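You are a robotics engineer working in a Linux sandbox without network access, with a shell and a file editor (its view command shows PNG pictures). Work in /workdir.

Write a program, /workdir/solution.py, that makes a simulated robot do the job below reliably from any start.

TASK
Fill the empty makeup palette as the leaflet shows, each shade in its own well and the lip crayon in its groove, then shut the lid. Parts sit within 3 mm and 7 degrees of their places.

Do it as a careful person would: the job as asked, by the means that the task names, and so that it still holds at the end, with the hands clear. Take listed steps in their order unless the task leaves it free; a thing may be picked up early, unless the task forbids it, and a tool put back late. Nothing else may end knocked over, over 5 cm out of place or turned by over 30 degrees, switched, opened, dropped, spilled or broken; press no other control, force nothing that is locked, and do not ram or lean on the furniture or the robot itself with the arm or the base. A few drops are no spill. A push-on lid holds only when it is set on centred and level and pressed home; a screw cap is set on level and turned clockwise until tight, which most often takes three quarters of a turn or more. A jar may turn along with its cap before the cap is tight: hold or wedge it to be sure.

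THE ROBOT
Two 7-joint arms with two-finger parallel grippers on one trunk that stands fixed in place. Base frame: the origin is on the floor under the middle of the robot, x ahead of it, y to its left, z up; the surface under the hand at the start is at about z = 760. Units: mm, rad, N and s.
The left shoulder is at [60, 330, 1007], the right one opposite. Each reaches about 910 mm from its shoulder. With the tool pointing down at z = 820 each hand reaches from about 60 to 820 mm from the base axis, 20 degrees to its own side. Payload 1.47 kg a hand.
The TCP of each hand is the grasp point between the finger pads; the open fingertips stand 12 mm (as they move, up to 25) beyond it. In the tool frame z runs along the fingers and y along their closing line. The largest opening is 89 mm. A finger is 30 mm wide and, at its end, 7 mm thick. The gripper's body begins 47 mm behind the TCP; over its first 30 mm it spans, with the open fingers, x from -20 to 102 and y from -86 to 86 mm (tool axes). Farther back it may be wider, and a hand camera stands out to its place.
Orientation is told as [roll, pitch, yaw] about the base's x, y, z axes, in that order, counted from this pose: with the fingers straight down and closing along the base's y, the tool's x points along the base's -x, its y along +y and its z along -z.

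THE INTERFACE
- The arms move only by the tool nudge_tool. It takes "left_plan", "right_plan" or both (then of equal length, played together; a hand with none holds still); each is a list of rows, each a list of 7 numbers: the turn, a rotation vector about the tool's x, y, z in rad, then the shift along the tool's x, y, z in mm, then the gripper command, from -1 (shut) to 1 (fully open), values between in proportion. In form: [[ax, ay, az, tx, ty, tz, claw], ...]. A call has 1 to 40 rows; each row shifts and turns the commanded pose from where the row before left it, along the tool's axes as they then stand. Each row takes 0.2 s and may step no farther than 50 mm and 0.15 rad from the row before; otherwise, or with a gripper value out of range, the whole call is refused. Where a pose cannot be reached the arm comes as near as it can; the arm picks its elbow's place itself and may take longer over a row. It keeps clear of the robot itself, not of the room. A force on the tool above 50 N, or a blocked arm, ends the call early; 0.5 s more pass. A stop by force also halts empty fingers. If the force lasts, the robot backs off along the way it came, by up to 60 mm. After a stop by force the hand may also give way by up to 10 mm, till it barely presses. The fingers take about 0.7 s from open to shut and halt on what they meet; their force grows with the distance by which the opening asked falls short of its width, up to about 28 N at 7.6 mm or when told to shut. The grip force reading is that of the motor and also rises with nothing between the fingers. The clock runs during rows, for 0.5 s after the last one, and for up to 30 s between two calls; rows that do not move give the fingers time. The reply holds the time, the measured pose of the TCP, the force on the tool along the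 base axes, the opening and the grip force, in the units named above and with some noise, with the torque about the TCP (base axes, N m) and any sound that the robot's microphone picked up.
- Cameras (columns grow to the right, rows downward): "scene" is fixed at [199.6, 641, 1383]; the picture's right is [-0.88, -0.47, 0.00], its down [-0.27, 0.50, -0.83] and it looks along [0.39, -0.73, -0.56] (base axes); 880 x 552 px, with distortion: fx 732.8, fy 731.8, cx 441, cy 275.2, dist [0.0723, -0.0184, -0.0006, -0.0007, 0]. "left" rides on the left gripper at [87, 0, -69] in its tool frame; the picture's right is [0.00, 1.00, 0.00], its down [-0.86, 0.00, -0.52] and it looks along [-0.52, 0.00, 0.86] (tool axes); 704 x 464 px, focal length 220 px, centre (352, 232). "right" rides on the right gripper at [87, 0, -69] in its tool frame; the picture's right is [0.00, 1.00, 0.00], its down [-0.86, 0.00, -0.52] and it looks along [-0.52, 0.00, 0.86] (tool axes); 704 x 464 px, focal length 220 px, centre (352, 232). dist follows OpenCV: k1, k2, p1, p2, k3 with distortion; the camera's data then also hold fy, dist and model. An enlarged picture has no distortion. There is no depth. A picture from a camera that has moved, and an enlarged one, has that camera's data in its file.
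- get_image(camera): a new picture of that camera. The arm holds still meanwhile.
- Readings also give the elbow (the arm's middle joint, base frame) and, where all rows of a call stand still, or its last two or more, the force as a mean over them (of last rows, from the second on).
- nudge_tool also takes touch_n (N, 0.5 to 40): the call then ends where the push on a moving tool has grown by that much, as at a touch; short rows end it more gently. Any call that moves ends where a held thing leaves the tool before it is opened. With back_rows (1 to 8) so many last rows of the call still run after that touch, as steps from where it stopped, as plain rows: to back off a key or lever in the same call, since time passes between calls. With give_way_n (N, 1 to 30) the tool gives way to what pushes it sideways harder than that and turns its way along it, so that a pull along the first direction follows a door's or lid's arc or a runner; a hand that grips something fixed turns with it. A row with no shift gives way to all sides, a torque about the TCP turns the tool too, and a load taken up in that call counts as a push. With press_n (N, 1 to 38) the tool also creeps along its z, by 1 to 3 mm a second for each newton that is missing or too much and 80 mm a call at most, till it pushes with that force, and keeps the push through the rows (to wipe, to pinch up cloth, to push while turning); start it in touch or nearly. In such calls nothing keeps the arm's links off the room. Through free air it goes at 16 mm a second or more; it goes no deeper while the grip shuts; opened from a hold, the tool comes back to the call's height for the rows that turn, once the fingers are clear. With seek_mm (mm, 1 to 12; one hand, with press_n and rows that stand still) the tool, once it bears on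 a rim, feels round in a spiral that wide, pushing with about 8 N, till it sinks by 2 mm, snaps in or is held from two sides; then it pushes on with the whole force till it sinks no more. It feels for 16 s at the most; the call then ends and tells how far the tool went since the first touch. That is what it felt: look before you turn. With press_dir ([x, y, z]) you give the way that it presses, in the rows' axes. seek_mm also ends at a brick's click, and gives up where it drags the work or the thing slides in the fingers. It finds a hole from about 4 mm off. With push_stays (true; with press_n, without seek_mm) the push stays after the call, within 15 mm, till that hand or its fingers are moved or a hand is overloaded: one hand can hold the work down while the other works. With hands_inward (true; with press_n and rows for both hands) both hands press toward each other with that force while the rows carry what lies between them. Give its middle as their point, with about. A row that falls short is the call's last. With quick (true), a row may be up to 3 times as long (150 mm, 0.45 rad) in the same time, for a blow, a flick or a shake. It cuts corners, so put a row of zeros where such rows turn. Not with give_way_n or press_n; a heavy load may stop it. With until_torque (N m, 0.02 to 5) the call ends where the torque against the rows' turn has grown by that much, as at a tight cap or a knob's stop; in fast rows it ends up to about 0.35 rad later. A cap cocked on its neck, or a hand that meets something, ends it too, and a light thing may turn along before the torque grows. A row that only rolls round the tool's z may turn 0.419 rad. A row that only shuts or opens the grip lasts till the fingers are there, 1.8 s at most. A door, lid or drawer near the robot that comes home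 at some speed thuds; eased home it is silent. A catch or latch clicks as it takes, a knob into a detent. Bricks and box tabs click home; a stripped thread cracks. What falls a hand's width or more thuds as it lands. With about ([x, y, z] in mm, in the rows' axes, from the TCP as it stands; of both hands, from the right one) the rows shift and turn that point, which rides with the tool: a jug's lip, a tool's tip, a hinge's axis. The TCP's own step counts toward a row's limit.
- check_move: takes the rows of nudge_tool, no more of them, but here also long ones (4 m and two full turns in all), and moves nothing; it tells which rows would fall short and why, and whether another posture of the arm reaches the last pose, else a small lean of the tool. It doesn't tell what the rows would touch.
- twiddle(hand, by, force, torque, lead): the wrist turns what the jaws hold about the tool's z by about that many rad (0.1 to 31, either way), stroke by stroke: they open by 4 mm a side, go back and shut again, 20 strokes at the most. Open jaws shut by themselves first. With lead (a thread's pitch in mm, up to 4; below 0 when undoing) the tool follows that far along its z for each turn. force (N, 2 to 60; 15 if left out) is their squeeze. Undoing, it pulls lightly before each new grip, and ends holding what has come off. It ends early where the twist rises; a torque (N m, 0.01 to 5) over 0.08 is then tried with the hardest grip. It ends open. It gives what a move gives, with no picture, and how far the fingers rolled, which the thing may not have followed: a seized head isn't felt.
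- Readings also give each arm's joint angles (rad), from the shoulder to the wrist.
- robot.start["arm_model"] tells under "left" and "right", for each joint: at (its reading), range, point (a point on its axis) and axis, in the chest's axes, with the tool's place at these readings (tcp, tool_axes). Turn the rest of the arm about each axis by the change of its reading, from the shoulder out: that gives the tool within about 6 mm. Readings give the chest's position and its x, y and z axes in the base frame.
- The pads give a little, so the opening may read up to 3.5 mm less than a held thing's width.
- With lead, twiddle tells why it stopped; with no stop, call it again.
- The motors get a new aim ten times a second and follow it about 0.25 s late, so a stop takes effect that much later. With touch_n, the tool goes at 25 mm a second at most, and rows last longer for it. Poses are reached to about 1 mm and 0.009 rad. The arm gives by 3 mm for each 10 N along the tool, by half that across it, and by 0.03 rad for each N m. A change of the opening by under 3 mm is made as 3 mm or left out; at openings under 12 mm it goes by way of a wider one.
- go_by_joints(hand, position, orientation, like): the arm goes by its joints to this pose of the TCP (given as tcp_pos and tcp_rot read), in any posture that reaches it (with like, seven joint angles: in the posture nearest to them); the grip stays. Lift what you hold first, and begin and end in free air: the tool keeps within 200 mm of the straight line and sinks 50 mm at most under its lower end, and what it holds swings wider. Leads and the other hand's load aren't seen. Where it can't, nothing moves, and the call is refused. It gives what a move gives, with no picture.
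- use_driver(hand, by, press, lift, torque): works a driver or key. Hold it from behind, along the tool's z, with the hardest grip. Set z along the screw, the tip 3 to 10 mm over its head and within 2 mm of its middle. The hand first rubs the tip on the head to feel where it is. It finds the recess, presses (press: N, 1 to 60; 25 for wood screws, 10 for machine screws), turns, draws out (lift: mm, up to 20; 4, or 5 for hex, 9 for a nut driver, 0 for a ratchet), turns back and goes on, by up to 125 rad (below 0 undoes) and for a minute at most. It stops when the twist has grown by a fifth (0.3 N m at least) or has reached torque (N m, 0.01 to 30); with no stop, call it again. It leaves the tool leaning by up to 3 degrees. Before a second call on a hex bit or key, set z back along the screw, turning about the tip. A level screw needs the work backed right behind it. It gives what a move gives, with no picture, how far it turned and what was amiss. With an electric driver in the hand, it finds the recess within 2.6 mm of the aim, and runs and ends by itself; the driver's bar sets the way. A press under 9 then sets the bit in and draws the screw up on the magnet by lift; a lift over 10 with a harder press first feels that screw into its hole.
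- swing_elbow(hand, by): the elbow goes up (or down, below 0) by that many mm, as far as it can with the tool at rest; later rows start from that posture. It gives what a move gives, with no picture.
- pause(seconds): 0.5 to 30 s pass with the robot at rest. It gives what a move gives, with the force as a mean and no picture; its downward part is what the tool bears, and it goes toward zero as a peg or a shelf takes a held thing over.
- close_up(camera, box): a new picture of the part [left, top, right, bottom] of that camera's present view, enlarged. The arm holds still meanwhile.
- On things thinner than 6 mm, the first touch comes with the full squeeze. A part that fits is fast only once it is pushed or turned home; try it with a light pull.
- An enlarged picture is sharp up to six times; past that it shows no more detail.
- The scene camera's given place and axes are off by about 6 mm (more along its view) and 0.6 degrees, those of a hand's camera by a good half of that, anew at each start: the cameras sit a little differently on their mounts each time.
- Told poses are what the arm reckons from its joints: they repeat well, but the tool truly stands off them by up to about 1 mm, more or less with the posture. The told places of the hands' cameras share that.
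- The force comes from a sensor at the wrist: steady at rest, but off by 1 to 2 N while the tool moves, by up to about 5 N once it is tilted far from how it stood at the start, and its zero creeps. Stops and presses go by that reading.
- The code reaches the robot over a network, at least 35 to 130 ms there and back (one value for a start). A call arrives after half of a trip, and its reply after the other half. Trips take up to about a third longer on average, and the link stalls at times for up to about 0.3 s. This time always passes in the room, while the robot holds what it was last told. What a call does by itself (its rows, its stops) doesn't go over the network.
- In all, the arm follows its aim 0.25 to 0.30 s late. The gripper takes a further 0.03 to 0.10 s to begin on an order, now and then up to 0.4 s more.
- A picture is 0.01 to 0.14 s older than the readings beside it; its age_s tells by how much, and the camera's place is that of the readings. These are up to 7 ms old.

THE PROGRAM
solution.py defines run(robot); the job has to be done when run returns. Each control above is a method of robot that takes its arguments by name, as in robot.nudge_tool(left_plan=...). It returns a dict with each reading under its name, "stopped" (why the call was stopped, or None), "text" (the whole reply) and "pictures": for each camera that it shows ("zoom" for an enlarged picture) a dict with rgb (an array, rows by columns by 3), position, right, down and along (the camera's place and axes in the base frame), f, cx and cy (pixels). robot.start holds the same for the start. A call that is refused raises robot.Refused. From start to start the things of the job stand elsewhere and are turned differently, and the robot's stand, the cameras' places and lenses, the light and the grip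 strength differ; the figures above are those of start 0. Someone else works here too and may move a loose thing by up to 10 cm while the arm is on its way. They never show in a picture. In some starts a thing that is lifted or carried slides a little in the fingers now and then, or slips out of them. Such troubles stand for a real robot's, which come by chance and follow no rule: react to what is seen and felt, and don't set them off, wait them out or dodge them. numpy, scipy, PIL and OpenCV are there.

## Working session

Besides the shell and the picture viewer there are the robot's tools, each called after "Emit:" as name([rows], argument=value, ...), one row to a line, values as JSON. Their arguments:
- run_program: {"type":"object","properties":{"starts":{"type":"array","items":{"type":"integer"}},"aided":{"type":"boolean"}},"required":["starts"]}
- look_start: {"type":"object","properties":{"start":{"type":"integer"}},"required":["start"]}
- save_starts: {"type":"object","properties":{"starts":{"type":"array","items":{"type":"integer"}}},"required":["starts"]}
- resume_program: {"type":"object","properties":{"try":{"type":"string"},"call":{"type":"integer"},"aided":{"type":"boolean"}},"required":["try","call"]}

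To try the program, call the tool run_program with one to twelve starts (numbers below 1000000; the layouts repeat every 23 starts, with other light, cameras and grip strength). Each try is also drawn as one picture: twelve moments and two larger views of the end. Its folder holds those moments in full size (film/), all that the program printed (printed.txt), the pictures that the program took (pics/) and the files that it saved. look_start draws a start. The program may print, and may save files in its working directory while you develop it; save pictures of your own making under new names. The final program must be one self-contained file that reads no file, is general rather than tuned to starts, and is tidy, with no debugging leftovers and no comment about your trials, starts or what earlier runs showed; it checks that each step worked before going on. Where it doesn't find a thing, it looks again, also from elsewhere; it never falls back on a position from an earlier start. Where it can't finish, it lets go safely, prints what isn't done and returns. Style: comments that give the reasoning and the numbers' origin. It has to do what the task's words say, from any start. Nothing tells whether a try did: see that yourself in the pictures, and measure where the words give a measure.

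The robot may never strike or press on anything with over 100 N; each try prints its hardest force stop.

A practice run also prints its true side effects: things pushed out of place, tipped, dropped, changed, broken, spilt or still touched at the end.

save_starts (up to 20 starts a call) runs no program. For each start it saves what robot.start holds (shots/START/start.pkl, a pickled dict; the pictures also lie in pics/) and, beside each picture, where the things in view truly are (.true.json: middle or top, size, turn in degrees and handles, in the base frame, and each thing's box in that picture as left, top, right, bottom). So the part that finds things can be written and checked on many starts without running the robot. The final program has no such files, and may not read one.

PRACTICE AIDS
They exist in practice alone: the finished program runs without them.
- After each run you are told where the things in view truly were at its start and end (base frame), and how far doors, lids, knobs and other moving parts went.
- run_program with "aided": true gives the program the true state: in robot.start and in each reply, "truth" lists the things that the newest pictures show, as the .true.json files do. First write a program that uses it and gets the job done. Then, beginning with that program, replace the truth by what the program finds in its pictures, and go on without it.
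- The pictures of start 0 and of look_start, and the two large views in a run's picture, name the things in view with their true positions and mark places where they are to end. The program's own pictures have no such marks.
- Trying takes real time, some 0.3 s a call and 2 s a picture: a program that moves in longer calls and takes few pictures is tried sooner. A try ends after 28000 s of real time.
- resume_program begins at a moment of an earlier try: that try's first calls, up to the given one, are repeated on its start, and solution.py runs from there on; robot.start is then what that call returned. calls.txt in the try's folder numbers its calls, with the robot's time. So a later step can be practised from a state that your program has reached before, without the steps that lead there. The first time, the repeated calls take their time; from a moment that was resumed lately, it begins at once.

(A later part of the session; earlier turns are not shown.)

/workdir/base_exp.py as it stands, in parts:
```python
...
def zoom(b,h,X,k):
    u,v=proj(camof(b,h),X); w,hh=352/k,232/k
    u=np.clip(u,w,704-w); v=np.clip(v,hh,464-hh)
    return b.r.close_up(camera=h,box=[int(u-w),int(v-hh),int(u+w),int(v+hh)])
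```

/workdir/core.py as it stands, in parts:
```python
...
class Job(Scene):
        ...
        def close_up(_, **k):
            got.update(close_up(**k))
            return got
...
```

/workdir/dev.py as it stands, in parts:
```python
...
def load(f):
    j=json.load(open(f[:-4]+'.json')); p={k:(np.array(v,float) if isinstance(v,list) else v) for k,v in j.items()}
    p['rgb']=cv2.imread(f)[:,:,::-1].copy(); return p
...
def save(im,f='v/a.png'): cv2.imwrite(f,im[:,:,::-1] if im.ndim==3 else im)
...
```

```bash
cd /workdir && grep -n -E "DROP|TROUBLE|likely|round done|tumbled|  top|stop:|drag|roll" runs/064_start110/say.txt | cut -c1-200 | head -40; echo ------; grep -n -E "DROP|TROUBLE|likely|round done|tumbled|  top|stop:|drag|roll" runs/064_start101/say.txt | cut -c1-200 | head -60
```

```text
4:  round done {0: 0.02, 1: 0.08, 2: 0.09, 3: 0.04, 4: 0.12, 5: 0.05, 6: 0.07, 7: 0.12, 8: 0.05, 9: 0.08, 10: 0.0} 11
12:DROP square True [ 488.8 -270.7  829.5] 0.0 112.0
13:TROUBLE dropped on purpose
31:DROP square True [ 576.4 -152.   830.8] 0.0 225.6
32:TROUBLE dropped on purpose
38:DROP square False [ 570.1 -154.3  829.4] 0.0 255.5
39:TROUBLE dropped on purpose
53:DROP square False [ 574.1 -110.2  829.6] 14.4 322.1
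54:TROUBLE dropped on purpose
56:  round done {3: 0.04, 4: 0.12, 5: 0.05, 6: 0.07, 7: 0.11, 8: 0.05, 9: 0.08, 10: 0.0} 8
57:  likely square [([539.0, -8.0, 764.0], 0.83), ([539.0, -8.0, 765.0], 0.82), ([539.0, -13.0, 765.0], 0.81), ([539.0, -11.0, 767.0], 0.81), ([535.0, -204.0, 764.0], 0.8), ([535.0, -205.0, 764.0], 0.
59:  tumbled 0.42 [537.14 -33.15 764.33] 84.94
60:  top 95.06 [False, False]
61:  tumbled 0.42 [ 533.82 -185.11  764.59] 84.28
62:  top 95.72 [False, False]
63:  tumbled 0.46 [535.87 -93.61 764.06] 86.9
64:  top 93.1 [False, False]
65:  tumbled 0.45 [572.67 -68.91 781.12] 41.02
66:  top 138.98 [False, False]
67:  tumbled 0.47 [ 534.59 -113.94  764.18] 85.67
68:  top 94.33 [False, False]
69:  tumbled 0.43 [535.81 -79.45 764.11] 85.92
70:  top 94.08 [False, False]
71:  tumbled 0.48 [ 571.61 -111.75  782.02] 139.84
72:  top 139.84 [False, False]
73:  tumbled 0.4 [ 534.52 -153.74  765.63] 83.39
74:  top 96.61 [False, False]
75:  round done {3: 0.04, 4: 0.11, 5: 0.06, 6: 0.07, 7: 0.11, 8: 0.04, 9: 0.08, 10: 0.0} 8
76:  likely square [([620.0, -70.0, 781.0], 0.75), ([619.0, -112.0, 778.0], 0.72), ([603.0, -212.0, 787.0], 0.67), ([780.0, -221.0, 779.0], 0.66), ([617.0, -197.0, 778.0], 0.66), ([699.0, 61.0, 792.0]
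77:  tumbled 0.42 [618.82 -71.1  778.87] 35.88
78:  top 144.12 [False, False]
79:  tumbled 0.45 [ 617.95 -112.09  779.46] 36.2
80:  top 143.8 [False, False]
81:  tumbled 0.35 [ 598.02 -203.6   784.76] 112.89
82:  top 112.89 [False, False]
83:  tumbled 0.35 [ 762.27 -227.08  798.76] 67.71
84:  top 112.29 [False, False]
85:  tumbled 0.41 [ 617.37 -195.31  778.26] 37.55
86:  top 142.45 [False, False]
87:  tumbled 0.41 [704.13  63.94 794.31] 82.39
------
4:  round done {0: 0.02, 1: 0.04, 2: 0.08, 3: 0.03, 4: 0.09, 5: 0.09, 6: 0.03, 7: 0.31, 8: 0.08, 9: 0.08, 10: 0.0} 11
9:DROP square True [ 575.4 -128.5  832.1] 0.0 89.0
10:TROUBLE dropped on purpose
46:DROP square False [649.4  61.7 827.6] 0.0 260.6
47:TROUBLE dropped on purpose
52:DROP square False [671.5  43.2 827.7] 0.0 331.9
53:TROUBLE dropped on purpose
58:DROP square False [672.   42.7 828.3] 0.0 402.4
59:TROUBLE dropped on purpose
61:  round done {4: 0.09, 5: 0.09, 6: 0.07, 7: 0.32, 8: 0.07, 9: 0.07, 10: 0.0} 7
62:  likely square [([657.0, 59.0, 789.0], 0.78), ([627.0, 128.0, 779.0], 0.77), ([626.0, 169.0, 782.0], 0.76), ([578.0, 87.0, 791.0], 0.72), ([627.0, 41.0, 779.0], 0.72), ([680.0, 150.0, 795.0], 0.72
63:  tumbled 0.72 [654.4   58.09 791.59] 160.23
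64:  top 19.77 [False, True]
68:DROP square False [658.2  45.1 843.5] 0.0 585.1
69:TROUBLE dropped on purpose
116:    stop: stopped in row 1 (right hand): the force on the tool passed its limit at 50 N (the readings are from after the
118:TROUBLE the grip missed
131:    stop: stopped in row 9 (left hand): the held thing left the tool; the commanded pose is now the measured one
132:TROUBLE the left arm was stopped in row 9 (left hand): the held thing left the tool; the commanded pose is now the measured one
134:  round done {10: 0.0} 1
135:  likely round [([628.0, -5.0, 787.0], 0.92), ([580.0, 84.0, 781.0], 0.77), ([581.0, 114.0, 779.0], 0.76), ([579.0, 91.0, 785.0], 0.76), ([579.0, 91.0, 784.0], 0.76), ([580.0, 104.0, 779.0], 0.76)
136:  tumbled 0.76 [628.22  -4.2  784.32] 161.19
137:  top 161.19 [False, False]
139:  drag [640.48  -3.73 795.89] [-21.3  -21.13   0.  ] right [640.48  -3.73 817.14  -0.     0.    -0.  ] 120.0
140:  dragged [ 1.11  2.06 -7.84] [1.3, 0.7, 3.5]
142:  tumbled 0.7 [625.21  -6.37 783.33] 26.3
143:  top 153.7 [False, False]
145:  drag [627.08   5.7  797.17] [ -0.13 -30.     0.  ] left [627.08   5.7  818.43  -0.     0.    -0.  ] 120.0
146:  dragged [-0.65  0.   -9.23] [-0.3, 2.0, 3.1]
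148:  tumbled 0.71 [625.57  -6.46 783.09] 154.1
149:  top 154.1 [False, False]
151:  drag [628.08   4.56 796.34] [ -0.16 -30.     0.  ] left [628.08   4.56 817.59  -0.01   0.    -0.  ] 120.0
152:  dragged [-0.02 -0.26 -8.39] [0.4, 2.5, 3.1]
154:  tumbled 0.71 [625.86  -6.34 782.9 ] 26.7
155:  top 153.3 [False, False]
157:  drag [625.69   4.55 796.17] [-21.33 -21.1    0.  ] left [625.69   4.55 817.43  -0.01   0.    -0.  ] 120.0
158:  dragged [ 0.34  0.15 -8.33] [1.0, 1.6, 2.5]
160:  tumbled 0.71 [625.17  -6.55 783.2 ] 26.46
161:  top 153.54 [False, False]
163:  drag [624.49   5.52 796.89] [-21.32 -21.11   0.  ] left [624.49   5.52 818.15  -0.01   0.    -0.  ] 120.0
164:  dragged [ 1.33  0.88 -8.85] [0.6, 3.1, 4.0]
166:  tumbled 0.69 [625.41  -5.87 782.19] 12.22
167:  top 167.78 [False, False]
169:  drag [626.32 -17.75 791.93] [-21.32 -21.1    0.  ] right [626.32 -17.75 813.19  -0.01   0.    -0.  ] 120.0
170:  dragged [ -1.1   -0.34 -10.99] [-1.1, -0.5, -0.6]
172:  tumbled 0.69 [625.    -6.38 784.03] 27.89
173:  top 152.11 [False, False]
176:  roll 1 17.53 right [621.18  -8.37 809.69  -1.36  -0.11  -0.19] [507.54 -73.68 794.61  -1.57   0.96  -0.  ]
178:TROUBLE the grip missed
180:  tumbled 0.69 [637.    -4.18 781.43] 5.69
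181:  top 174.31 [False, False]
183:  roll 1 28.12 left [632.45   2.66 806.12   5.28  -0.43  -0.28] [544.71 -14.93 794.61   1.57  -0.96  -0.  ]
185:  roll 0 20.5 right [544.05 -65.79 795.13  -1.57   0.95  -0.  ] [544.71 -28.09 796.76  -1.57  -0.61   0.  ]
```

```bash
cd /workdir && sed -n 100,135p runs/064_start101/say.txt | cut -c1-260; echo; sed -n 183,230p runs/064_start101/say.txt | cut -c1-200; echo; sed -n 44,56p runs/064_start110/say.txt | cut -c1-200
```

```text
  held [0.61 0.22 0.86] [ 0.48  0.24 -0.27] 2.74
   case [0.28 0.66 0.27] [ 0.15 -0.04  0.03]
   in [0.08 0.44 0.33] drop 0.15
   case [-0.21 -0.55 -0.04] [ 0.11 -0.15  0.06]
  seat 6 [-0.44 -0.4  -0.05] [-0.01 -0.04  0.42] 3.0
well 7 [ 694.18 -179.82  771.56] [-0.31  0.03] False 745.7 748.7
  direct 1.22 right 42.0
  take right [ 693.56 -180.8   772.25] change [-1.03 -0.52  0.68] [ 0.16 -0.19  0.3 ] 2.93
  held [-0.6  -0.28 -0.12] [ 0.09 -0.34  0.12] 3.0
   case [-0.06 -1.51  0.77] [ 0.2   0.11 -0.18]
   in [-0.45  0.79 -0.05] drop 0.0
   case [0.1  1.78 0.44] [ 0.25 -0.2   0.19]
  seat 7 [-0.32 -0.4  -0.1 ] [-0.06  0.    0.12] 2.72
well 8 [461.06 242.89 771.14] [-0.12  0.07] True 745.7 787.4
  direct 2.52 right 48.0
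  take right [462.31 242.74 772.42] change [-0.54 -1.48  0.86] [2.26 0.54 0.  ] 2.9
    stop: stopped in row 1 (right hand): the force on the tool passed its limit at 50 N (the readings are from after the
  width 0.0
TROUBLE the grip missed
  lid seen 120.09 0.76
well 8 [449.98 263.69 769.41] [0.   0.02] True 864.7 830.9
  direct 2.17 left 48.0
  take left [450.9  264.76 769.38] change [ 1.26 -0.58 -0.24] [0.23 0.3  0.  ] 2.65
  held [0.42 0.53 1.04] [-0.17 -0.18  0.  ] 2.94
   case [-0.3  -0.46 -0.46] [-0.11  0.09  0.16]
   in [ 0.32 -0.26  0.46] drop 0.25
   case [-0.38  0.57  0.63] [-0.07 -0.09 -0.24]
  seat 8 [ 0.49  0.09 -0.19] [-0.04  0.07  0.  ] 3.0
well 9 [ 461.58 -100.8   771.09] [-0.11  0.08] True 900.1 830.9
  direct 1.89 left 48.0
  take left [ 462.19 -100.43  771.6 ] change [-0.36  0.74  0.29] [-1.5   0.67 -0.  ] 2.96
    stop: stopped in row 9 (left hand): the held thing left the tool; the commanded pose is now the measured one
TROUBLE the left arm was stopped in row 9 (left hand): the held thing left the tool; the commanded pose is now the measured one
  lid seen 120.09 0.77
  round done {10: 0.0} 1
  likely round [([628.0, -5.0, 787.0], 0.92), ([580.0, 84.0, 781.0], 0.77), ([581.0, 114.0, 779.0], 0.76), ([579.0, 91.0, 785.0], 0.76), ([579.0, 91.0, 784.0], 0.76), ([580.0, 104.0, 779.0], 0.76), ([580.0, 107.0, 782.0], 0.76), ([580.0, 119.0, 779.0], 0.75), 

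  roll 1 28.12 left [632.45   2.66 806.12   5.28  -0.43  -0.28] [544.71 -14.93 794.61   1.57  -0.96  -0.  ]
  down [-0.51  0.03  0.49] [-2.7, 0.6, 1.2]
  roll 0 20.5 right [544.05 -65.79 795.13  -1.57   0.95  -0.  ] [544.71 -28.09 796.76  -1.57  -0.61   0.  ]
  down [ 0.49 -0.01  0.24] [-1.8, -0.2, 2.2]
well 10 [524.5   43.67 773.02] [0. 0.] False 1727.1 1749.4
  direct 2.84 left 26.0
  take left [524.6   44.46 773.  ] change [ 0.09 -0.8  -0.01] [-0.51  0.   -0.02] 2.89
  held [ 0.47  0.32 -0.48] [-0.25 -0.   -0.25] 2.6
   case [-0.94  1.23  0.46] [-0.12 -0.04  0.14]
   in [-0.25 -0.25  0.9 ] drop 1.69
   case [ 0.25 -1.45 -0.25] [-0.05  0.17 -0.2 ]
  seat 10 [ 0.73 -0.4   0.25] [-0.   -0.    0.02] 3.0
   case [0.55 0.75 0.19] [ 0.16 -0.11 -0.42]
  seat 0 [ 0.31 -0.07 -0.01] [ 0.02 -0.    0.66] 3.0
   case [-0.78 -1.83  0.4 ] [ 0.28 -0.12  0.4 ]
  seat 1 [-1.18 -0.35 -0.05] [ 0.   -0.04  0.37] 3.0
   case [ 0.4   0.64 -0.21] [-0.05 -0.16  0.06]
  seat 2 [-0.71  0.12 -0.06] [-0.   -0.02  0.25] 2.88
   case [-0.38 -0.1  -0.51] [-0.14 -0.05  0.29]
  seat 3 [-0.31  0.12  0.01] [ 0.   -0.01 -0.32] 3.0
   case [0.29 0.16 0.65] [ 0.43 -0.04 -0.7 ]
  seat 4 [ 0.46  0.14 -0.11] [-0.03  0.04  0.6 ] 3.0
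   case [ 0.09 -0.49  0.05] [ 0.5  -0.03  0.47]
  seat 5 [-0.26  0.58 -0.06] [-0.02 -0.04  0.32] 3.0
   case [ 0.29  0.56 -0.26] [ 0.22 -0.23  0.1 ]
  seat 6 [-0.5  -0.4  -0.01] [-0.01 -0.03  0.21] 3.0
   case [-0.14  0.15 -0.45] [-0.13 -0.09  0.01]
  seat 7 [-0.3   0.07 -0.04] [-0.05 -0.    0.24] 2.97
   case [-0.33  0.78  0.43] [-0.04 -0.09 -0.19]
  seat 8 [ 0.37  0.1  -0.19] [-0.04  0.08  0.  ] 3.0
   case [ 0.12 -0.48  0.23] [0.03 0.15 0.07]
  seat 10 [ 0.71 -0.55  0.25] [ 0.01 -0.   -0.03] 3.0
well 9 [544.74 -38.6  772.68] [ 0.04 -0.01] False 1852.8 1842.7
  direct 1.02 right 48.0
  take right [544.03 -38.44 773.  ] change [-0.17 -0.71  0.32] [0.75 0.19 0.  ] 3.0
  held [-0.43  0.65  0.12] [ 0.48 -0.16  0.  ] 2.75
   case [-0.29 -0.53 -0.02] [-0.16 -0.17  0.14]
   in [0.18 0.01 0.38] drop 0.0
   case [0.03 0.57 0.02] [-0.09 -0.01 -0.02]
  seat 9 [ 0.26  0.3  -0.14] [-0.03  0.04  0.  ] 3.0
   case [ 0.45 -0.15  0.62] [ 0.35 -0.03 -0.61]
  seat 0 [ 1.14 -0.15 -0.05] [0.03 0.01 0.57] 3.0
   case [-0.72 -1.14  0.35] [ 0.25 -0.11  0.34]
  seat 1 [-1.18 -0.41 -0.09] [-0.01 -0.03  0.24] 3.0
   case [ 0.73  0.26 -0.02] [-0.01 -0.11  0.07]
  seat 2 [-0.87 -0.01 -0.11] [-0.01 -0.04  0.27] 2.94
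   case [-0.54  0.23 -0.22] [-0.1  -0.08  0.34]
  seat 3 [-0.33  0.11  0.01] [-0.   0.  -0.3] 3.0

  held [ 0.63  0.98 -1.38] [-0.12  0.08  0.03] 2.93
   case [-0.41 -0.01  0.53] [ 0.33 -0.05  0.08]
   in [ 0.05 -0.15  4.62] drop 0.0
   stir [-0.25 -0.35 -0.78] [-2.7, -1.1, 2.8]
   case [ 1.22 -0.42  0.83] [ 0.28 -0.03 -0.24]
  seat 1 [-0.97 -0.59 -0.02] [ 0.02 -0.    0.18] 3.0
well 2 [ 485.15 -360.68  770.55] [ 0.07 -0.06] False 304.4 298.6
  direct 1.26 right 42.0
  take right [ 485.02 -360.19  772.69] change [0.53 0.15 2.13] [ 0.24  1.27 -0.01] 2.93
DROP square False [ 574.1 -110.2  829.6] 14.4 322.1
TROUBLE dropped on purpose
  lid seen 120.55 0.68
  round done {3: 0.04, 4: 0.12, 5: 0.05, 6: 0.07, 7: 0.11, 8: 0.05, 9: 0.08, 10: 0.0} 8
```

```bash
cd /workdir && grep -h -E "left the tool|slipped|slid too far" runs/*/say.txt | grep TROUBLE | cut -c1-110 | sort | uniq -c | sort -rn | head -20; echo; grep -l -E "left the tool" runs/*/say.txt | wc -l; ls runs | wc -l; grep -n "width" runs/*/say.txt | cut -c1-100 | head -30
```

```text
      6 TROUBLE the part has slid too far in the fingers
      3 TROUBLE the part slipped out
      2 TROUBLE the right arm was stopped in row 6 (right hand): the held thing left the tool; the commanded pose is n
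      2 TROUBLE the right arm was stopped in row 1 (right hand): the held thing left the tool; the commanded pose is n
      2 TROUBLE the left arm was stopped in row 9 (left hand): the held thing left the tool; the commanded pose is now
      2 TROUBLE the left arm was stopped in row 7 (left hand): the held thing left the tool; the commanded pose is now
      1 TROUBLE the right arm was stopped in row 7 (right hand): the held thing left the tool; the commanded pose is n
      1 TROUBLE the right arm was stopped in row 5 (right hand): the held thing left the tool; the commanded pose is n
      1 TROUBLE the right arm was stopped in row 2 (right hand): the held thing left the tool; the commanded pose is n
      1 TROUBLE the right arm was stopped in row 16 (right hand): the held thing left the tool; the commanded pose is 
      1 TROUBLE the left arm was stopped in row 8 (left hand): the held thing left the tool; the commanded pose is now
      1 TROUBLE the left arm was stopped in row 6 (left hand): the held thing left the tool; the commanded pose is now
      1 TROUBLE the left arm was stopped in row 5 (left hand): the held thing left the tool; the commanded pose is now
      1 TROUBLE the left arm was stopped in row 4 (left hand): the held thing left the tool; the commanded pose is now
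      1 TROUBLE the left arm was stopped in row 16 (left hand): the held thing left the tool; the commanded pose is no

18
148
runs/026_start9/say.txt:16:  width 0.0
runs/052_start88/say.txt:27:  width 0.0
runs/056_start73/say.txt:130:  width 0.0
runs/058_start73/say.txt:12:  width 0.0
runs/059_start104/say.txt:55:  width 0.0
runs/064_start101/say.txt:117:  width 0.0
runs/064_start101/say.txt:177:  width 8.1
```

```bash
cd /workdir && ls runs/064_start101 runs/064_start101/film | head -40; grep -n -i "limit\|50 N" runs/064_start101/calls.txt | head; head -5 runs/064_start101/calls.txt | cut -c1-250; awk '$0 ~ /(79[0-9]|80[0-9]|81[0-9])\.[0-9] s/' runs/064_start101/calls.txt | cut -c1-250 | head -40
```

```text
runs/064_start101:
calls.txt
dump.pkl
film
film.png
pics
printed.txt
say.txt
solution.py

runs/064_start101/film:
00_0s.png
01_49s.png
02_102s.png
03_185s.png
04_288s.png
05_449s.png
06_677s.png
07_839s.png
08_1045s.png
09_1359s.png
10_1695s.png
11_2015s.png
1 3.5 s nudge_tool
2 4.8 s swing_elbow
3 6.8 s nudge_tool
4 6.9 s close_up
5 8.9 s nudge_tool
464 793.5 s nudge_tool
465 794.7 s nudge_tool
466 796.0 s nudge_tool
467 797.2 s nudge_tool
468 798.4 s nudge_tool
469 798.5 s close_up
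470 799.8 s nudge_tool
471 801.4 s nudge_tool
472 802.5 s nudge_tool
473 803.9 s nudge_tool
474 805.1 s nudge_tool
475 809.4 s nudge_tool
476 812.4 s nudge_tool
477 812.5 s close_up
478 815.9 s nudge_tool
479 817.1 s nudge_tool
480 818.4 s nudge_tool
481 819.6 s nudge_tool
1029 1793.4 s nudge_tool
1030 1793.5 s close_up
1031 1794.8 s swing_elbow
1032 1797.5 s nudge_tool
1033 1798.5 s swing_elbow
1034 1802.0 s nudge_tool
1035 1803.2 s nudge_tool
1036 1804.4 s nudge_tool
1037 1805.6 s nudge_tool
1038 1806.8 s nudge_tool
1039 1806.9 s close_up
1040 1808.4 s swing_elbow
1041 1811.8 s nudge_tool
1042 1815.2 s nudge_tool
1043 1815.3 s close_up
1044 1816.6 s nudge_tool
1045 1816.7 s close_up
1046 1818.0 s nudge_tool
1047 1818.1 s close_up
```

```bash
cd /workdir && for r in 052_start88:27 056_start73:130 058_start73:12 059_start104:55 026_start9:16; do f=${r%%:*}; n=${r##*:}; echo == $f; sed -n "$((n-4)),$((n+4))p" runs/$f/say.txt | cut -c1-200; done
```

```text
== 052_start88
  down [-0.51  0.5  -0.21] [-0.5, -0.6, 0.0]
   joints [-0.431, 0.545, 0.192, 1.958, 0.913, 1.176, -2.429]
  roll 0.0 right [ 556.47 -269.43  792.09   -2.88    0.      0.  ] [ 520.7  -150.79  827.26   -2.88    0.     -0.  ]
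   joints [0.136, 0.29, -0.016, 2.101, 0.014, 0.75, -0.157]
  width 0.0
TROUBLE the grip missed
well 2 [ 447.01 -269.94  773.  ] 0.0 3.23
  roll 19.85 right [ 498.84 -258.52  797.06   -5.06   -0.9     0.24] [ 447.01 -291.78  797.1    -4.71    0.61   -0.  ]
   joints [0.792, 0.698, -0.309, 1.632, -0.431, 1.534, 2.574]
== 056_start73
  tumbled 0.56 [644.02 104.25 780.03] 139.45
well 5 [644.02 104.25 780.03] [1.11 0.9 ] True 2141.6 2144.8
  direct inf None None
  roll 1 15.36 left [641.44 108.71 807.34   2.05  -0.08  -0.05] [537.97  67.65 794.85   3.93   0.68  -0.68]
  width 0.0
TROUBLE the grip missed
  lid seen 120.09 0.8
well 5 [646.16 102.01 771.9 ] [-0.18  0.74] False 2203.2 2199.1
  direct 2.92 right 42.0
== 058_start73
lid right [543.34 -80.37 911.23   0.03   0.    -0.  ] [632.74 -77.74 936.76   0.03   0.    -0.  ]
  swung 17 18 [-0.7, 0.0, -1.3]
  lid seen 85.02 0.75
  roll 1 20.67 left [588.86  -8.11 795.54   3.52   0.36  -0.87] [554.65  12.82 797.1    1.57   0.61  -0.  ]
  width 0.0
TROUBLE the grip missed
  lid seen 85.25 0.74
  tumbled 0.24 [627.99  22.01 795.24] 115.4
  round done {6: 0.2, 7: 0.09, 8: 0.19, 9: 0.01, 10: 0.0} 5
== 059_start104
  tumbled 0.7 [704.76 144.97 773.54] 4.67
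well 3 [704.76 144.97 773.54] [ 0.06 -0.05] False 449.6 442.5
  direct inf None None
  roll 1 24.38 left [702.82 132.84 798.48   1.52   0.54  -0.08] [557.15 123.95 794.85   1.57  -0.96  -0.  ]
  width 0.0
TROUBLE the grip missed
  lid seen 119.4 0.86
  tumbled 0.22 [697.04 187.61 772.63] 77.87
  round done {4: 0.3, 5: 0.04, 6: 0.15, 7: 0.07, 8: 0.17, 9: 0.08, 10: 0.0} 7
== 026_start9
  seat 0 [ 0.07 -0.75 -0.14] [0.04 0.05 0.55] 3.0
well 1 [494.5  318.   771.86] [ 0.06 -0.  ] True 104.6 59.8
  direct 1.6 left 42.0
  take left [494.1  318.37 773.  ] change [-0.46  0.31  1.14] [-1.99 -0.69 -0.54] 3.0
  width 0.0
TROUBLE the grip missed
  lid seen 121.75 0.89
  round done {2: 0.13, 3: 0.06, 4: 0.3, 5: 0.07, 6: 0.02, 7: 0.08, 8: 0.11, 9: 0.12, 10: 0.0} 9
well 1 [539.4  281.12 770.93] [ 0.07 -0.  ] True 196.8 194.8
```

```bash
cd /workdir && cat > solution.py <<'EOF'
import numpy as np
from PIL import Image
def run(robot):
    r = robot.start
    print({k: v for k, v in r.items() if k.startswith("right_") or k in ("stopped", "time")})
    g = robot.get_image(camera="right")
    for t in g.get("truth", []):
        if "blush" in str(t): print(t)
    g = robot.close_up(camera="scene", box=[200, 150, 600, 450])
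EOF
```

```text
(no output)
```

Emit:
resume_program(try="064_start101", call=471, aided=true)

```text
start 101: the program ran to its end; ended at 802 s after 2 calls; force stops 0; side effects: none; picture: runs/065_start101/film.png
truly, at the start (base frame, mm): refill case middle [637.0, 80.0, 773.0], turned -90.0 degrees; eyeshadow refill middle [548.0, -205.0, 770.0], turned 48.0 degrees; eyeshadow refill middle [494.0, 318.0, 773.0], turned -99.0 degrees; eyeshadow refill middle [584.0, -95.0, 773.0], turned -29.0 degrees; eyeshadow refill middle [518.0, 171.0, 773.0], turned -65.0 degrees; eyeshadow refill middle [620.0, 232.0, 773.0], turned 18.0 degrees; eyeshadow refill middle [719.0, 323.0, 773.0], turned -162.0 degrees; eyeshadow refill middle [464.0, 62.0, 772.0], turned 104.0 degrees; eyeshadow refill middle [694.0, -180.0, 773.0], turned 31.0 degrees; blush refill middle [462.0, 243.0, 772.0], turned 42.0 degrees; blush refill middle [462.0, -101.0, 772.0], turned 144.0 degrees; lip crayon middle [524.0, 43.0, 773.0], turned 77.0 degrees; project board middle [602.0, 80.0, 765.0], turned -90.0 degrees; refill case lid middle [746.0, 80.0, 833.0], turned to 120.0 degrees (shut 0.0, open 120.0)
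truly, at the end (base frame, mm): refill case middle [637.0, 80.0, 773.0], turned -90.0 degrees; eyeshadow refill middle [673.0, 168.0, 781.0], turned 0.0 degrees; eyeshadow refill middle [672.0, 126.0, 781.0], turned -180.0 degrees; eyeshadow refill middle [672.0, 84.0, 781.0], turned -90.0 degrees; eyeshadow refill middle [672.0, 42.0, 781.0], turned 180.0 degrees; eyeshadow refill middle [627.0, 167.0, 781.0], turned 0.0 degrees; eyeshadow refill middle [627.0, 125.0, 781.0], turned 180.0 degrees; eyeshadow refill middle [626.0, 84.0, 781.0], turned 90.0 degrees; eyeshadow refill middle [626.0, 41.0, 781.0], turned 0.0 degrees; blush refill middle [461.0, 243.0, 772.0], turned 42.0 degrees; blush refill middle [461.0, -101.0, 772.0], turned 144.0 degrees; lip crayon middle [524.0, 43.0, 773.0], turned 77.0 degrees; project board middle [602.0, 80.0, 765.0], turned -90.0 degrees; refill case lid middle [746.0, 79.0, 833.0], turned to 120.0 degrees (shut 0.0, open 120.0); bangle middle [688.0, 516.0, 765.0], turned -69.0 degrees; palette leaflet middle [850.0, 155.0, 893.0], turned -90.0 degrees
truly, parts that move: refill case lid turns from 0 (shut) to 120 (open) degrees: 120 at the start, 120 to 120 on the way, 120 at the end; mirror light knob turns from 0 (shut) to 120 (open) degrees: 0 at the start, 0 to 0 on the way, 0 at the end; mirror head turns from 0 (shut) to 180 (open) degrees: 0 at the start, 0 to 0 on the way, 0 at the end
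{'stopped': None, 'time': 801.4, 'right_tcp_pos': [455.6, 242.6, 799.0], 'right_tcp_rot': [0.075, 0.134, -2.88], 'right_force': [-0.7, -0.4, -0.4], 'right_moment': [0.05, -0.1, 0.03], 'right_gripper_width': 48.1, 'right_finger_force': 0.1, 'right_joint angles': [1.026, 0.955, -0.03, 1.11, -0.141, 1.035, 0.822], 'right_elbow': [201.2, -100.1, 1134.2]}
{'name': 'blush refill', 'centre': [461.0, 243.0, 772.0], 'size': [36.0, 36.0, 14.0], 'yaw': 42.0, 'tilt': 17, 'foot_top_z': [758.0, 786.0]}
{'name': 'blush refill', 'centre': [461.0, -101.0, 772.0], 'size': [36.0, 36.0, 14.0], 'yaw': 144.0, 'tilt': 17, 'foot_top_z': [757.0, 786.0]}
```

```bash
cd /workdir && ls runs/065_start101/pics | tail -8; python3 - <<'EOF'
import pickle, numpy as np
np.set_printoptions(suppress=True, precision=2, linewidth=200)
L = pickle.load(open('runs/064_start101/dump.pkl','rb'))
for e in L:
    v = e.get('view')
    if v and 795 < v['time'] < 900 and e['what']=='part' and e['kind']=='round':
        r = e['result']
        print(e['by'], v['index'], v['time'], v['hand'], None if r is None else (r[0][:3,3], np.degrees(np.arccos(r[0][2,2])), r[0][:3,2], r[1]))
EOF
```

```text
525_right.json
525_right.png
526_zoom.json
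526_zoom.png
take/fill 101 798.4 right (array([462.31, 242.74, 772.42]), np.float64(15.167383486860864), array([-0.26,  0.01,  0.97]), np.float64(2.8958333333333335))
look_at/recover 104 837.9 left None
look_at/recover 105 844.4 left None
look_at/recover 106 851.1 left None
take/fill 109 875.5 left (array([450.9 , 264.76, 769.38]), np.float64(12.527333221536171), array([-0.22,  0.  ,  0.98]), np.float64(2.6458333333333335))
measure_over_well/insert 110 889.2 left (array([672.58,  -4.29, 803.3 ]), np.float64(0.5990105818679389), array([-0.  ,  0.01,  1.  ]), np.float64(2.9375))
```

View /workdir/runs/065_start101/pics/525_right.png

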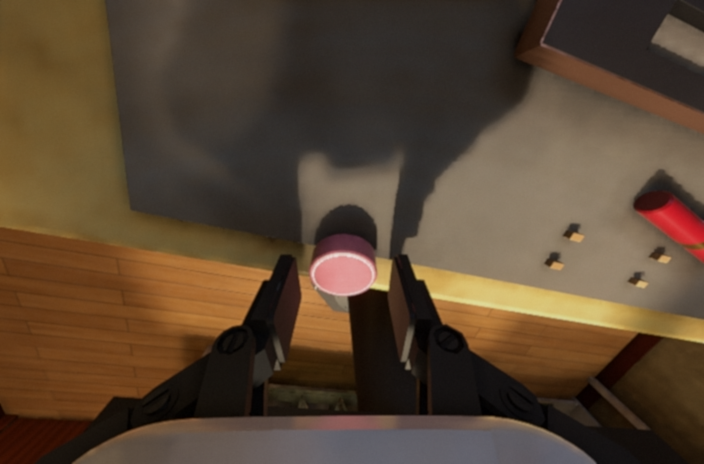

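```bash
cd /workdir && cat > solution.py <<'EOF'
import numpy as np
DZ = 0.0
def run(robot):
    def show(r):
        print({k: v for k, v in r.items() if k in ("stopped", "time", "right_tcp_pos", "right_force", "right_gripper_width", "right_finger_force", "right_moment")})
    o = 2 * 48 / 89 - 1
    if DZ:
        show(robot.nudge_tool(right_plan=[[0, 0, 0, 0, 0, DZ, o]]))
    for w in (42, 38, 35, 32):
        show(robot.nudge_tool(right_plan=[[0, 0, 0, 0, 0, 0, 2 * w / 89 - 1]] * 2))
        g = robot.close_up(camera="right", box=[262, 205, 442, 325])
        for t in g.get("truth", []):
            if "blush" in str(t): print(t)
    show(robot.nudge_tool(right_plan=[[0, 0, 0, 0, 0, 0, -1]] * 2))
    g = robot.close_up(camera="right", box=[262, 205, 442, 325])
    for t in g.get("truth", []):
        if "blush" in str(t): print(t)
EOF
```

```text
(no output)
```

Emit:
resume_program(try="064_start101", call=471, aided=true)

```text
start 101: the program ran to its end; ended at 808 s after 10 calls; force stops 0; side effects: none; picture: runs/066_start101/film.png
truly, at the start (base frame, mm): refill case middle [637.0, 80.0, 773.0], turned -90.0 degrees; eyeshadow refill middle [548.0, -205.0, 770.0], turned 48.0 degrees; eyeshadow refill middle [494.0, 318.0, 773.0], turned -99.0 degrees; eyeshadow refill middle [584.0, -95.0, 773.0], turned -29.0 degrees; eyeshadow refill middle [518.0, 171.0, 773.0], turned -65.0 degrees; eyeshadow refill middle [620.0, 232.0, 773.0], turned 18.0 degrees; eyeshadow refill middle [719.0, 323.0, 773.0], turned -162.0 degrees; eyeshadow refill middle [464.0, 62.0, 772.0], turned 104.0 degrees; eyeshadow refill middle [694.0, -180.0, 773.0], turned 31.0 degrees; blush refill middle [462.0, 243.0, 772.0], turned 42.0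 degrees; blush refill middle [462.0, -101.0, 772.0], turned 144.0 degrees; lip crayon middle [524.0, 43.0, 773.0], turned 77.0 degrees; project board middle [602.0, 80.0, 765.0], turned -90.0 degrees; refill case lid middle [746.0, 80.0, 833.0], turned to 120.0 degrees (shut 0.0, open 120.0)
truly, at the end (base frame, mm): refill case middle [637.0, 80.0, 773.0], turned -90.0 degrees; eyeshadow refill middle [673.0, 168.0, 781.0], turned 0.0 degrees; eyeshadow refill middle [672.0, 126.0, 781.0], turned -180.0 degrees; eyeshadow refill middle [672.0, 84.0, 781.0], turned -90.0 degrees; eyeshadow refill middle [672.0, 42.0, 781.0], turned 180.0 degrees; eyeshadow refill middle [627.0, 167.0, 781.0], turned 0.0 degrees; eyeshadow refill middle [627.0, 125.0, 781.0], turned 180.0 degrees; eyeshadow refill middle [626.0, 84.0, 781.0], turned 90.0 degrees; eyeshadow refill middle [626.0, 41.0, 781.0], turned 0.0 degrees; blush refill middle [451.0, 259.0, 770.0], turned 53.0 degrees; lip crayon middle [525.0, 43.0, 773.0], turned 77.0 degrees; project board middle [602.0, 80.0, 765.0], turned -90.0 degrees; refill case lid middle [746.0, 79.0, 833.0], turned to 120.0 degrees (shut 0.0, open 120.0); bangle middle [688.0, 516.0, 765.0], turned -69.0 degrees; palette leaflet middle [850.0, 155.0, 893.0], turned -90.0 degrees; brush washing bowl middle [827.0, 463.0, 789.0], turned 2.0 degrees
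truly, parts that move: refill case lid turns from 0 (shut) to 120 (open) degrees: 120 at the start, 120 to 120 on the way, 120 at the end
 802.4, 'right_tcp_pos': [455.5, 242.6, 799.0], 'right_force': [-0.6, -0.3, -0.3], 'right_moment': [0.03, -0.09, 0.02], 'right_gripper_width': 42.1, 'right_finger_force': 0.0}
{'name': 'blush refill', 'centre': [461.0, 243.0, 772.0], 'size': [36.0, 36.0, 14.0], 'yaw': 42.0, 'tilt': 17, 'foot_top_z': [758.0, 786.0]}
{'name': 'blush refill', 'centre': [461.0, -101.0, 772.0], 'size': [36.0, 36.0, 14.0], 'yaw': 144.0, 'tilt': 17, 'foot_top_z': [757.0, 786.0]}
{'stopped': None, 'time': 803.5, 'right_tcp_pos': [455.5, 242.6, 799.0], 'right_force': [-0.6, -0.3, -0.4], 'right_moment': [0.03, -0.09, 0.03], 'right_gripper_width': 38.0, 'right_finger_force': 0.0}
{'name': 'blush refill', 'centre': [461.0, 243.0, 772.0], 'size': [36.0, 36.0, 14.0], 'yaw': 42.0, 'tilt': 17, 'foot_top_z': [758.0, 786.0]}
{'name': 'blush refill', 'centre': [461.0, -101.0, 772.0], 'size': [36.0, 36.0, 14.0], 'yaw': 144.0, 'tilt': 17, 'foot_top_z': [757.0, 786.0]}
{'stopped': None, 'time': 804.6, 'right_tcp_pos': [455.5, 242.6, 799.0], 'right_force': [-0.6, -0.4, -0.4], 'right_moment': [0.05, -0.09, 0.02], 'right_gripper_width': 36.1, 'right_finger_force': 1.3}
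{'name': 'blush refill', 'centre': [461.0, 242.0, 772.0], 'size': [36.0, 36.0, 14.0], 'yaw': 42.0, 'tilt': 17, 'foot_top_z': [758.0, 786.0]}
{'name': 'blush refill', 'centre': [461.0, -101.0, 772.0], 'size': [36.0, 36.0, 14.0], 'yaw': 144.0, 'tilt': 17, 'foot_top_z': [757.0, 786.0]}
{'stopped': 'stopped in row 2 (right hand): the held thing left the tool; the commanded pose is now the measured one', 'time': 806.8, 'right_tcp_pos': [455.7, 244.5, 804.9], 'right_force': [-0.9, -0.4, 1.1], 'right_moment': [0.07, -0.07, 0.03], 'right_gripper_width': 31.5, 'right_finger_force': 0.3}
{'name': 'blush refill', 'centre': [458.0, 251.0, 778.0], 'size': [36.0, 36.0, 14.0], 'yaw': 37.0, 'tilt': 33, 'foot_top_z': [760.0, 795.0]}
{'name': 'blush refill', 'centre': [461.0, -101.0, 772.0], 'size': [36.0, 36.0, 14.0], 'yaw': 144.0, 'tilt': 17, 'foot_top_z': [757.0, 786.0]}
{'stopped': None, 'time': 808.3, 'right_tcp_pos': [456.3, 244.0, 804.2], 'right_force': [-0.5, -0.4, -0.4], 'right_moment': [0.04, -0.08, 0.02], 'right_gripper_width': 0.0, 'right_finger_force': 17.9}
{'name': 'blush refill', 'centre': [451.0, 259.0, 770.0], 'size': [36.0, 36.0, 14.0], 'yaw': 53.0, 'tilt': 12, 'foot_top_z': [757.0, 782.0]}
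{'name': 'blush refill', 'centre': [461.0, -101.0, 772.0], 'size': [36.0, 36.0, 14.0], 'yaw': 144.0, 'tilt': 17, 'foot_top_z': [757.0, 786.0]}
```

```bash
cd /workdir && ls runs/066_start101/pics/*.png && python3 - <<'EOF'
from PIL import Image
import glob
fs = sorted(glob.glob('runs/066_start101/pics/*zoom.png'))[-5:]
ims = [Image.open(f).convert('RGB').resize((528, 348)) for f in fs]
W = Image.new('RGB', (528*3, 348*2))
for i, im in enumerate(ims): W.paste(im, (528*(i%3), 348*(i//3)))
W.save('v/bite.png')
EOF
for f in $(grep -l -E "left the tool|slipped out" runs/*/say.txt); do python3 - "$f" <<'EOF'
import sys,re
L=open(sys.argv[1]).read().splitlines()
for i,l in enumerate(L):
    if l.startswith('TROUBLE') and ('left the tool' in l or 'slipped' in l):
        w=[x for x in L[:i] if x.startswith('well')]
        t=[x for x in L[:i] if x.startswith('  take') or x.startswith('  roll')]
        print(sys.argv[1][5:-8], w[-1][:34] if w else '', '|', t[-1][:45] if t else '', '|', l[8:50])
EOF
done
```

```text
runs/066_start101/pics/527_zoom.png
runs/066_start101/pics/529_zoom.png
runs/066_start101/pics/531_zoom.png
runs/066_start101/pics/533_zoom.png
runs/066_start101/pics/535_zoom.png
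025_start7 well 6 [423.24 287.14 772.36] [-0. |   take left [422.79 286.82 772.7 ] change [-0 | the left arm was stopped in row 4 (left ha
027_start10 well 3 [461.84 227.71 771.57] [ 0. |   take right [461.72 228.25 772.58] change [- | the part slipped out
027_start12 well 7 [ 564.4  -294.91  771.58] [ |   take right [ 563.74 -294.57  772.7 ] change | the right arm was stopped in row 6 (right 
030_start18 well 8 [488.93  63.81 772.44] [0.1 |   take left [488.74  64.3  772.94] change [0. | the left arm was stopped in row 5 (left ha
035_start36 well 1 [578.39 115.68 771.83] [ 0. |   take right [577.94 115.93 772.85] change [- | the part slipped out
037_start63 well 4 [ 600.25 -285.75  771.92] [ |   take right [ 599.44 -285.67  773.  ] change | the right arm was stopped in row 1 (right 
037_start64 well 10 [ 421.99 -228.48  773.79]  |   take right [ 421.12 -228.32  773.  ] change | the right arm was stopped in row 1 (right 
051_start70 well 6 [553.79 124.23 771.84] [-0. |   take right [553.94 124.3  772.49] change [- | the right arm was stopped in row 7 (right 
051_start72 well 4 [ 483.88 -132.25  772.45] [ |   take left [ 483.55 -132.4   772.69] change  | the left arm was stopped in row 6 (left ha
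051_start72 well 7 [ 521.8  -211.49  770.45] [ |   take right [ 520.8  -210.32  772.33] change | the right arm was stopped in row 6 (right 
051_start76 well 0 [ 353.8  -133.47  769.5 ] [ |   take left [ 353.78 -133.68  769.81] change  | the left arm was stopped in row 9 (left ha
051_start76 well 5 [372.38 238.56 771.81] [-0. |   take left [372.35 239.18 772.92] change [-0 | the left arm was stopped in row 8 (left ha
051_start82 well 5 [531.42  35.68 771.06] [-0. |   take right [531.26  35.04 772.46] change [0 | the right arm was stopped in row 2 (right 
056_start64 well 0 [ 516.39 -295.25  774.01] [ |   roll 0 20.79 right [ 474.11 -323.29  798.23 | the right arm was stopped in row 16 (right
059_start101 well 0 [ 554.99 -141.11  772.61] [ |   take left [ 555.82 -141.11  773.  ] change  | the left arm was stopped in row 7 (left ha
059_start103 well 0 [ 534.03 -322.39  772.36] [ |   take right [ 534.33 -323.06  773.  ] change | the part slipped out
059_start104 well 3 [640.17  85.74 773.25] [ 0. |   roll 0 20.62 left [587.24  67.96 797.39   1 | the left arm was stopped in row 16 (left h
059_start104 well 10 [ 577.42 -113.24  772.83]  |   take right [ 577.81 -113.37  772.82] change | the right arm was stopped in row 5 (right 
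060_start105 well 10 [568.68 -88.21 773.08] [0. |   take left [567.19 -87.9  773.  ] change [-0 | the left arm was stopped in row 7 (left ha
064_start101 well 9 [ 461.58 -100.8   771.09] [ |   take left [ 462.19 -100.43  771.6 ] change  | the left arm was stopped in row 9 (left ha
```

View /workdir/v/bite.png

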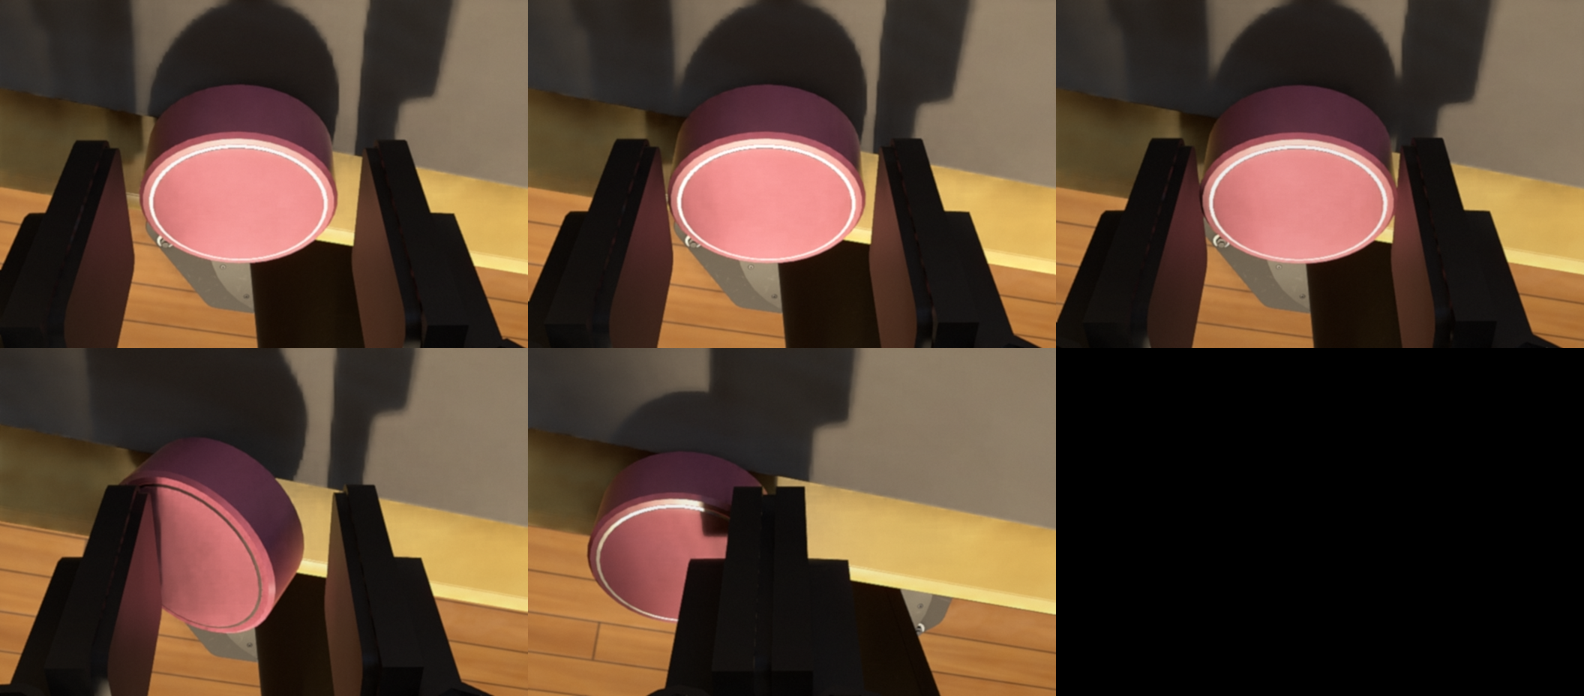

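```bash
cd /workdir && cat > solution.py <<'EOF'
import numpy as np
DZ = 0.6
def run(robot):
    def show(r):
        print({k: v for k, v in r.items() if k in ("stopped", "time", "right_tcp_pos", "right_force", "right_gripper_width", "right_finger_force")})
    o = 2 * 48 / 89 - 1
    show(robot.nudge_tool(right_plan=[[0, 0, 0, 0, 0, DZ, o]]))
    show(robot.nudge_tool(right_plan=[[0, 0, 0, 0, 0, 0, -1]] * 2))
    g = robot.close_up(camera="right", box=[262, 205, 442, 325])
    for t in g.get("truth", []):
        if "blush" in str(t): print(t)
    show(robot.nudge_tool(right_plan=[[0, 0, 0, 0, 0, -10, -1]] * 3))
    g = robot.close_up(camera="right", box=[262, 205, 442, 325])
    for t in g.get("truth", []):
        if "blush" in str(t): print(t)
EOF
```

```text
(no output)
```

Emit:
resume_program(try="064_start101", call=471, aided=true)

```text
start 101: the program ran to its end; ended at 805 s after 5 calls; force stops 0; side effects: pal pink is still touched; picture: runs/067_start101/film.png
truly, at the start (base frame, mm): refill case middle [637.0, 80.0, 773.0], turned -90.0 degrees; eyeshadow refill middle [548.0, -205.0, 770.0], turned 48.0 degrees; eyeshadow refill middle [494.0, 318.0, 773.0], turned -99.0 degrees; eyeshadow refill middle [584.0, -95.0, 773.0], turned -29.0 degrees; eyeshadow refill middle [518.0, 171.0, 773.0], turned -65.0 degrees; eyeshadow refill middle [620.0, 232.0, 773.0], turned 18.0 degrees; eyeshadow refill middle [719.0, 323.0, 773.0], turned -162.0 degrees; eyeshadow refill middle [464.0, 62.0, 772.0], turned 104.0 degrees; eyeshadow refill middle [694.0, -180.0, 773.0], turned 31.0 degrees; blush refill middle [462.0, 243.0, 772.0], turned 42.0 degrees; blush refill middle [462.0, -101.0, 772.0], turned 144.0 degrees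; lip crayon middle [524.0, 43.0, 773.0], turned 77.0 degrees; project board middle [602.0, 80.0, 765.0], turned -90.0 degrees; refill case lid middle [746.0, 80.0, 833.0], turned to 120.0 degrees (shut 0.0, open 120.0)
truly, at the end (base frame, mm): refill case middle [637.0, 80.0, 773.0], turned -90.0 degrees; eyeshadow refill middle [673.0, 168.0, 781.0], turned 0.0 degrees; eyeshadow refill middle [672.0, 126.0, 781.0], turned -180.0 degrees; eyeshadow refill middle [672.0, 84.0, 781.0], turned -90.0 degrees; eyeshadow refill middle [672.0, 42.0, 781.0], turned 180.0 degrees; eyeshadow refill middle [627.0, 167.0, 781.0], turned 0.0 degrees; eyeshadow refill middle [627.0, 125.0, 781.0], turned 180.0 degrees; eyeshadow refill middle [626.0, 84.0, 781.0], turned 90.0 degrees; eyeshadow refill middle [626.0, 41.0, 781.0], turned 0.0 degrees; blush refill middle [457.0, 243.0, 801.0], turned 42.0 degrees; blush refill middle [461.0, -101.0, 772.0], turned 144.0 degrees; lip crayon middle [524.0, 43.0, 773.0], turned 77.0 degrees; project board middle [602.0, 80.0, 765.0], turned -90.0 degrees; refill case lid middle [746.0, 79.0, 833.0], turned to 120.0 degrees (shut 0.0, open 120.0); bangle middle [688.0, 516.0, 765.0], turned -69.0 degrees; palette leaflet middle [850.0, 155.0, 893.0], turned -90.0 degrees
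truly, parts that move: refill case lid turns from 0 (shut) to 120 (open) degrees: 120 at the start, 120 to 120 on the way, 120 at the end
{'stopped': None, 'time': 802.2, 'right_tcp_pos': [455.4, 242.6, 799.2], 'right_force': [-0.6, -0.4, -0.3], 'right_gripper_width': 48.1, 'right_finger_force': 0.1}
{'stopped': None, 'time': 804.0, 'right_tcp_pos': [455.5, 242.7, 798.8], 'right_force': [-0.7, -0.3, -0.4], 'right_gripper_width': 36.1, 'right_finger_force': 22.0}
{'name': 'blush refill', 'centre': [461.0, 242.0, 772.0], 'size': [36.0, 36.0, 14.0], 'yaw': 42.0, 'tilt': 17, 'foot_top_z': [757.0, 786.0]}
{'name': 'blush refill', 'centre': [461.0, -101.0, 772.0], 'size': [36.0, 36.0, 14.0], 'yaw': 144.0, 'tilt': 17, 'foot_top_z': [757.0, 786.0]}
{'stopped': None, 'time': 805.3, 'right_tcp_pos': [450.6, 243.7, 828.0], 'right_force': [-0.4, -0.3, -0.8], 'right_gripper_width': 36.1, 'right_finger_force': 22.2}
{'name': 'blush refill', 'centre': [457.0, 243.0, 801.0], 'size': [36.0, 36.0, 14.0], 'yaw': 42.0, 'tilt': 17, 'foot_top_z': [787.0, 815.0]}
{'name': 'blush refill', 'centre': [461.0, -101.0, 772.0], 'size': [36.0, 36.0, 14.0], 'yaw': 144.0, 'tilt': 17, 'foot_top_z': [757.0, 786.0]}
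```

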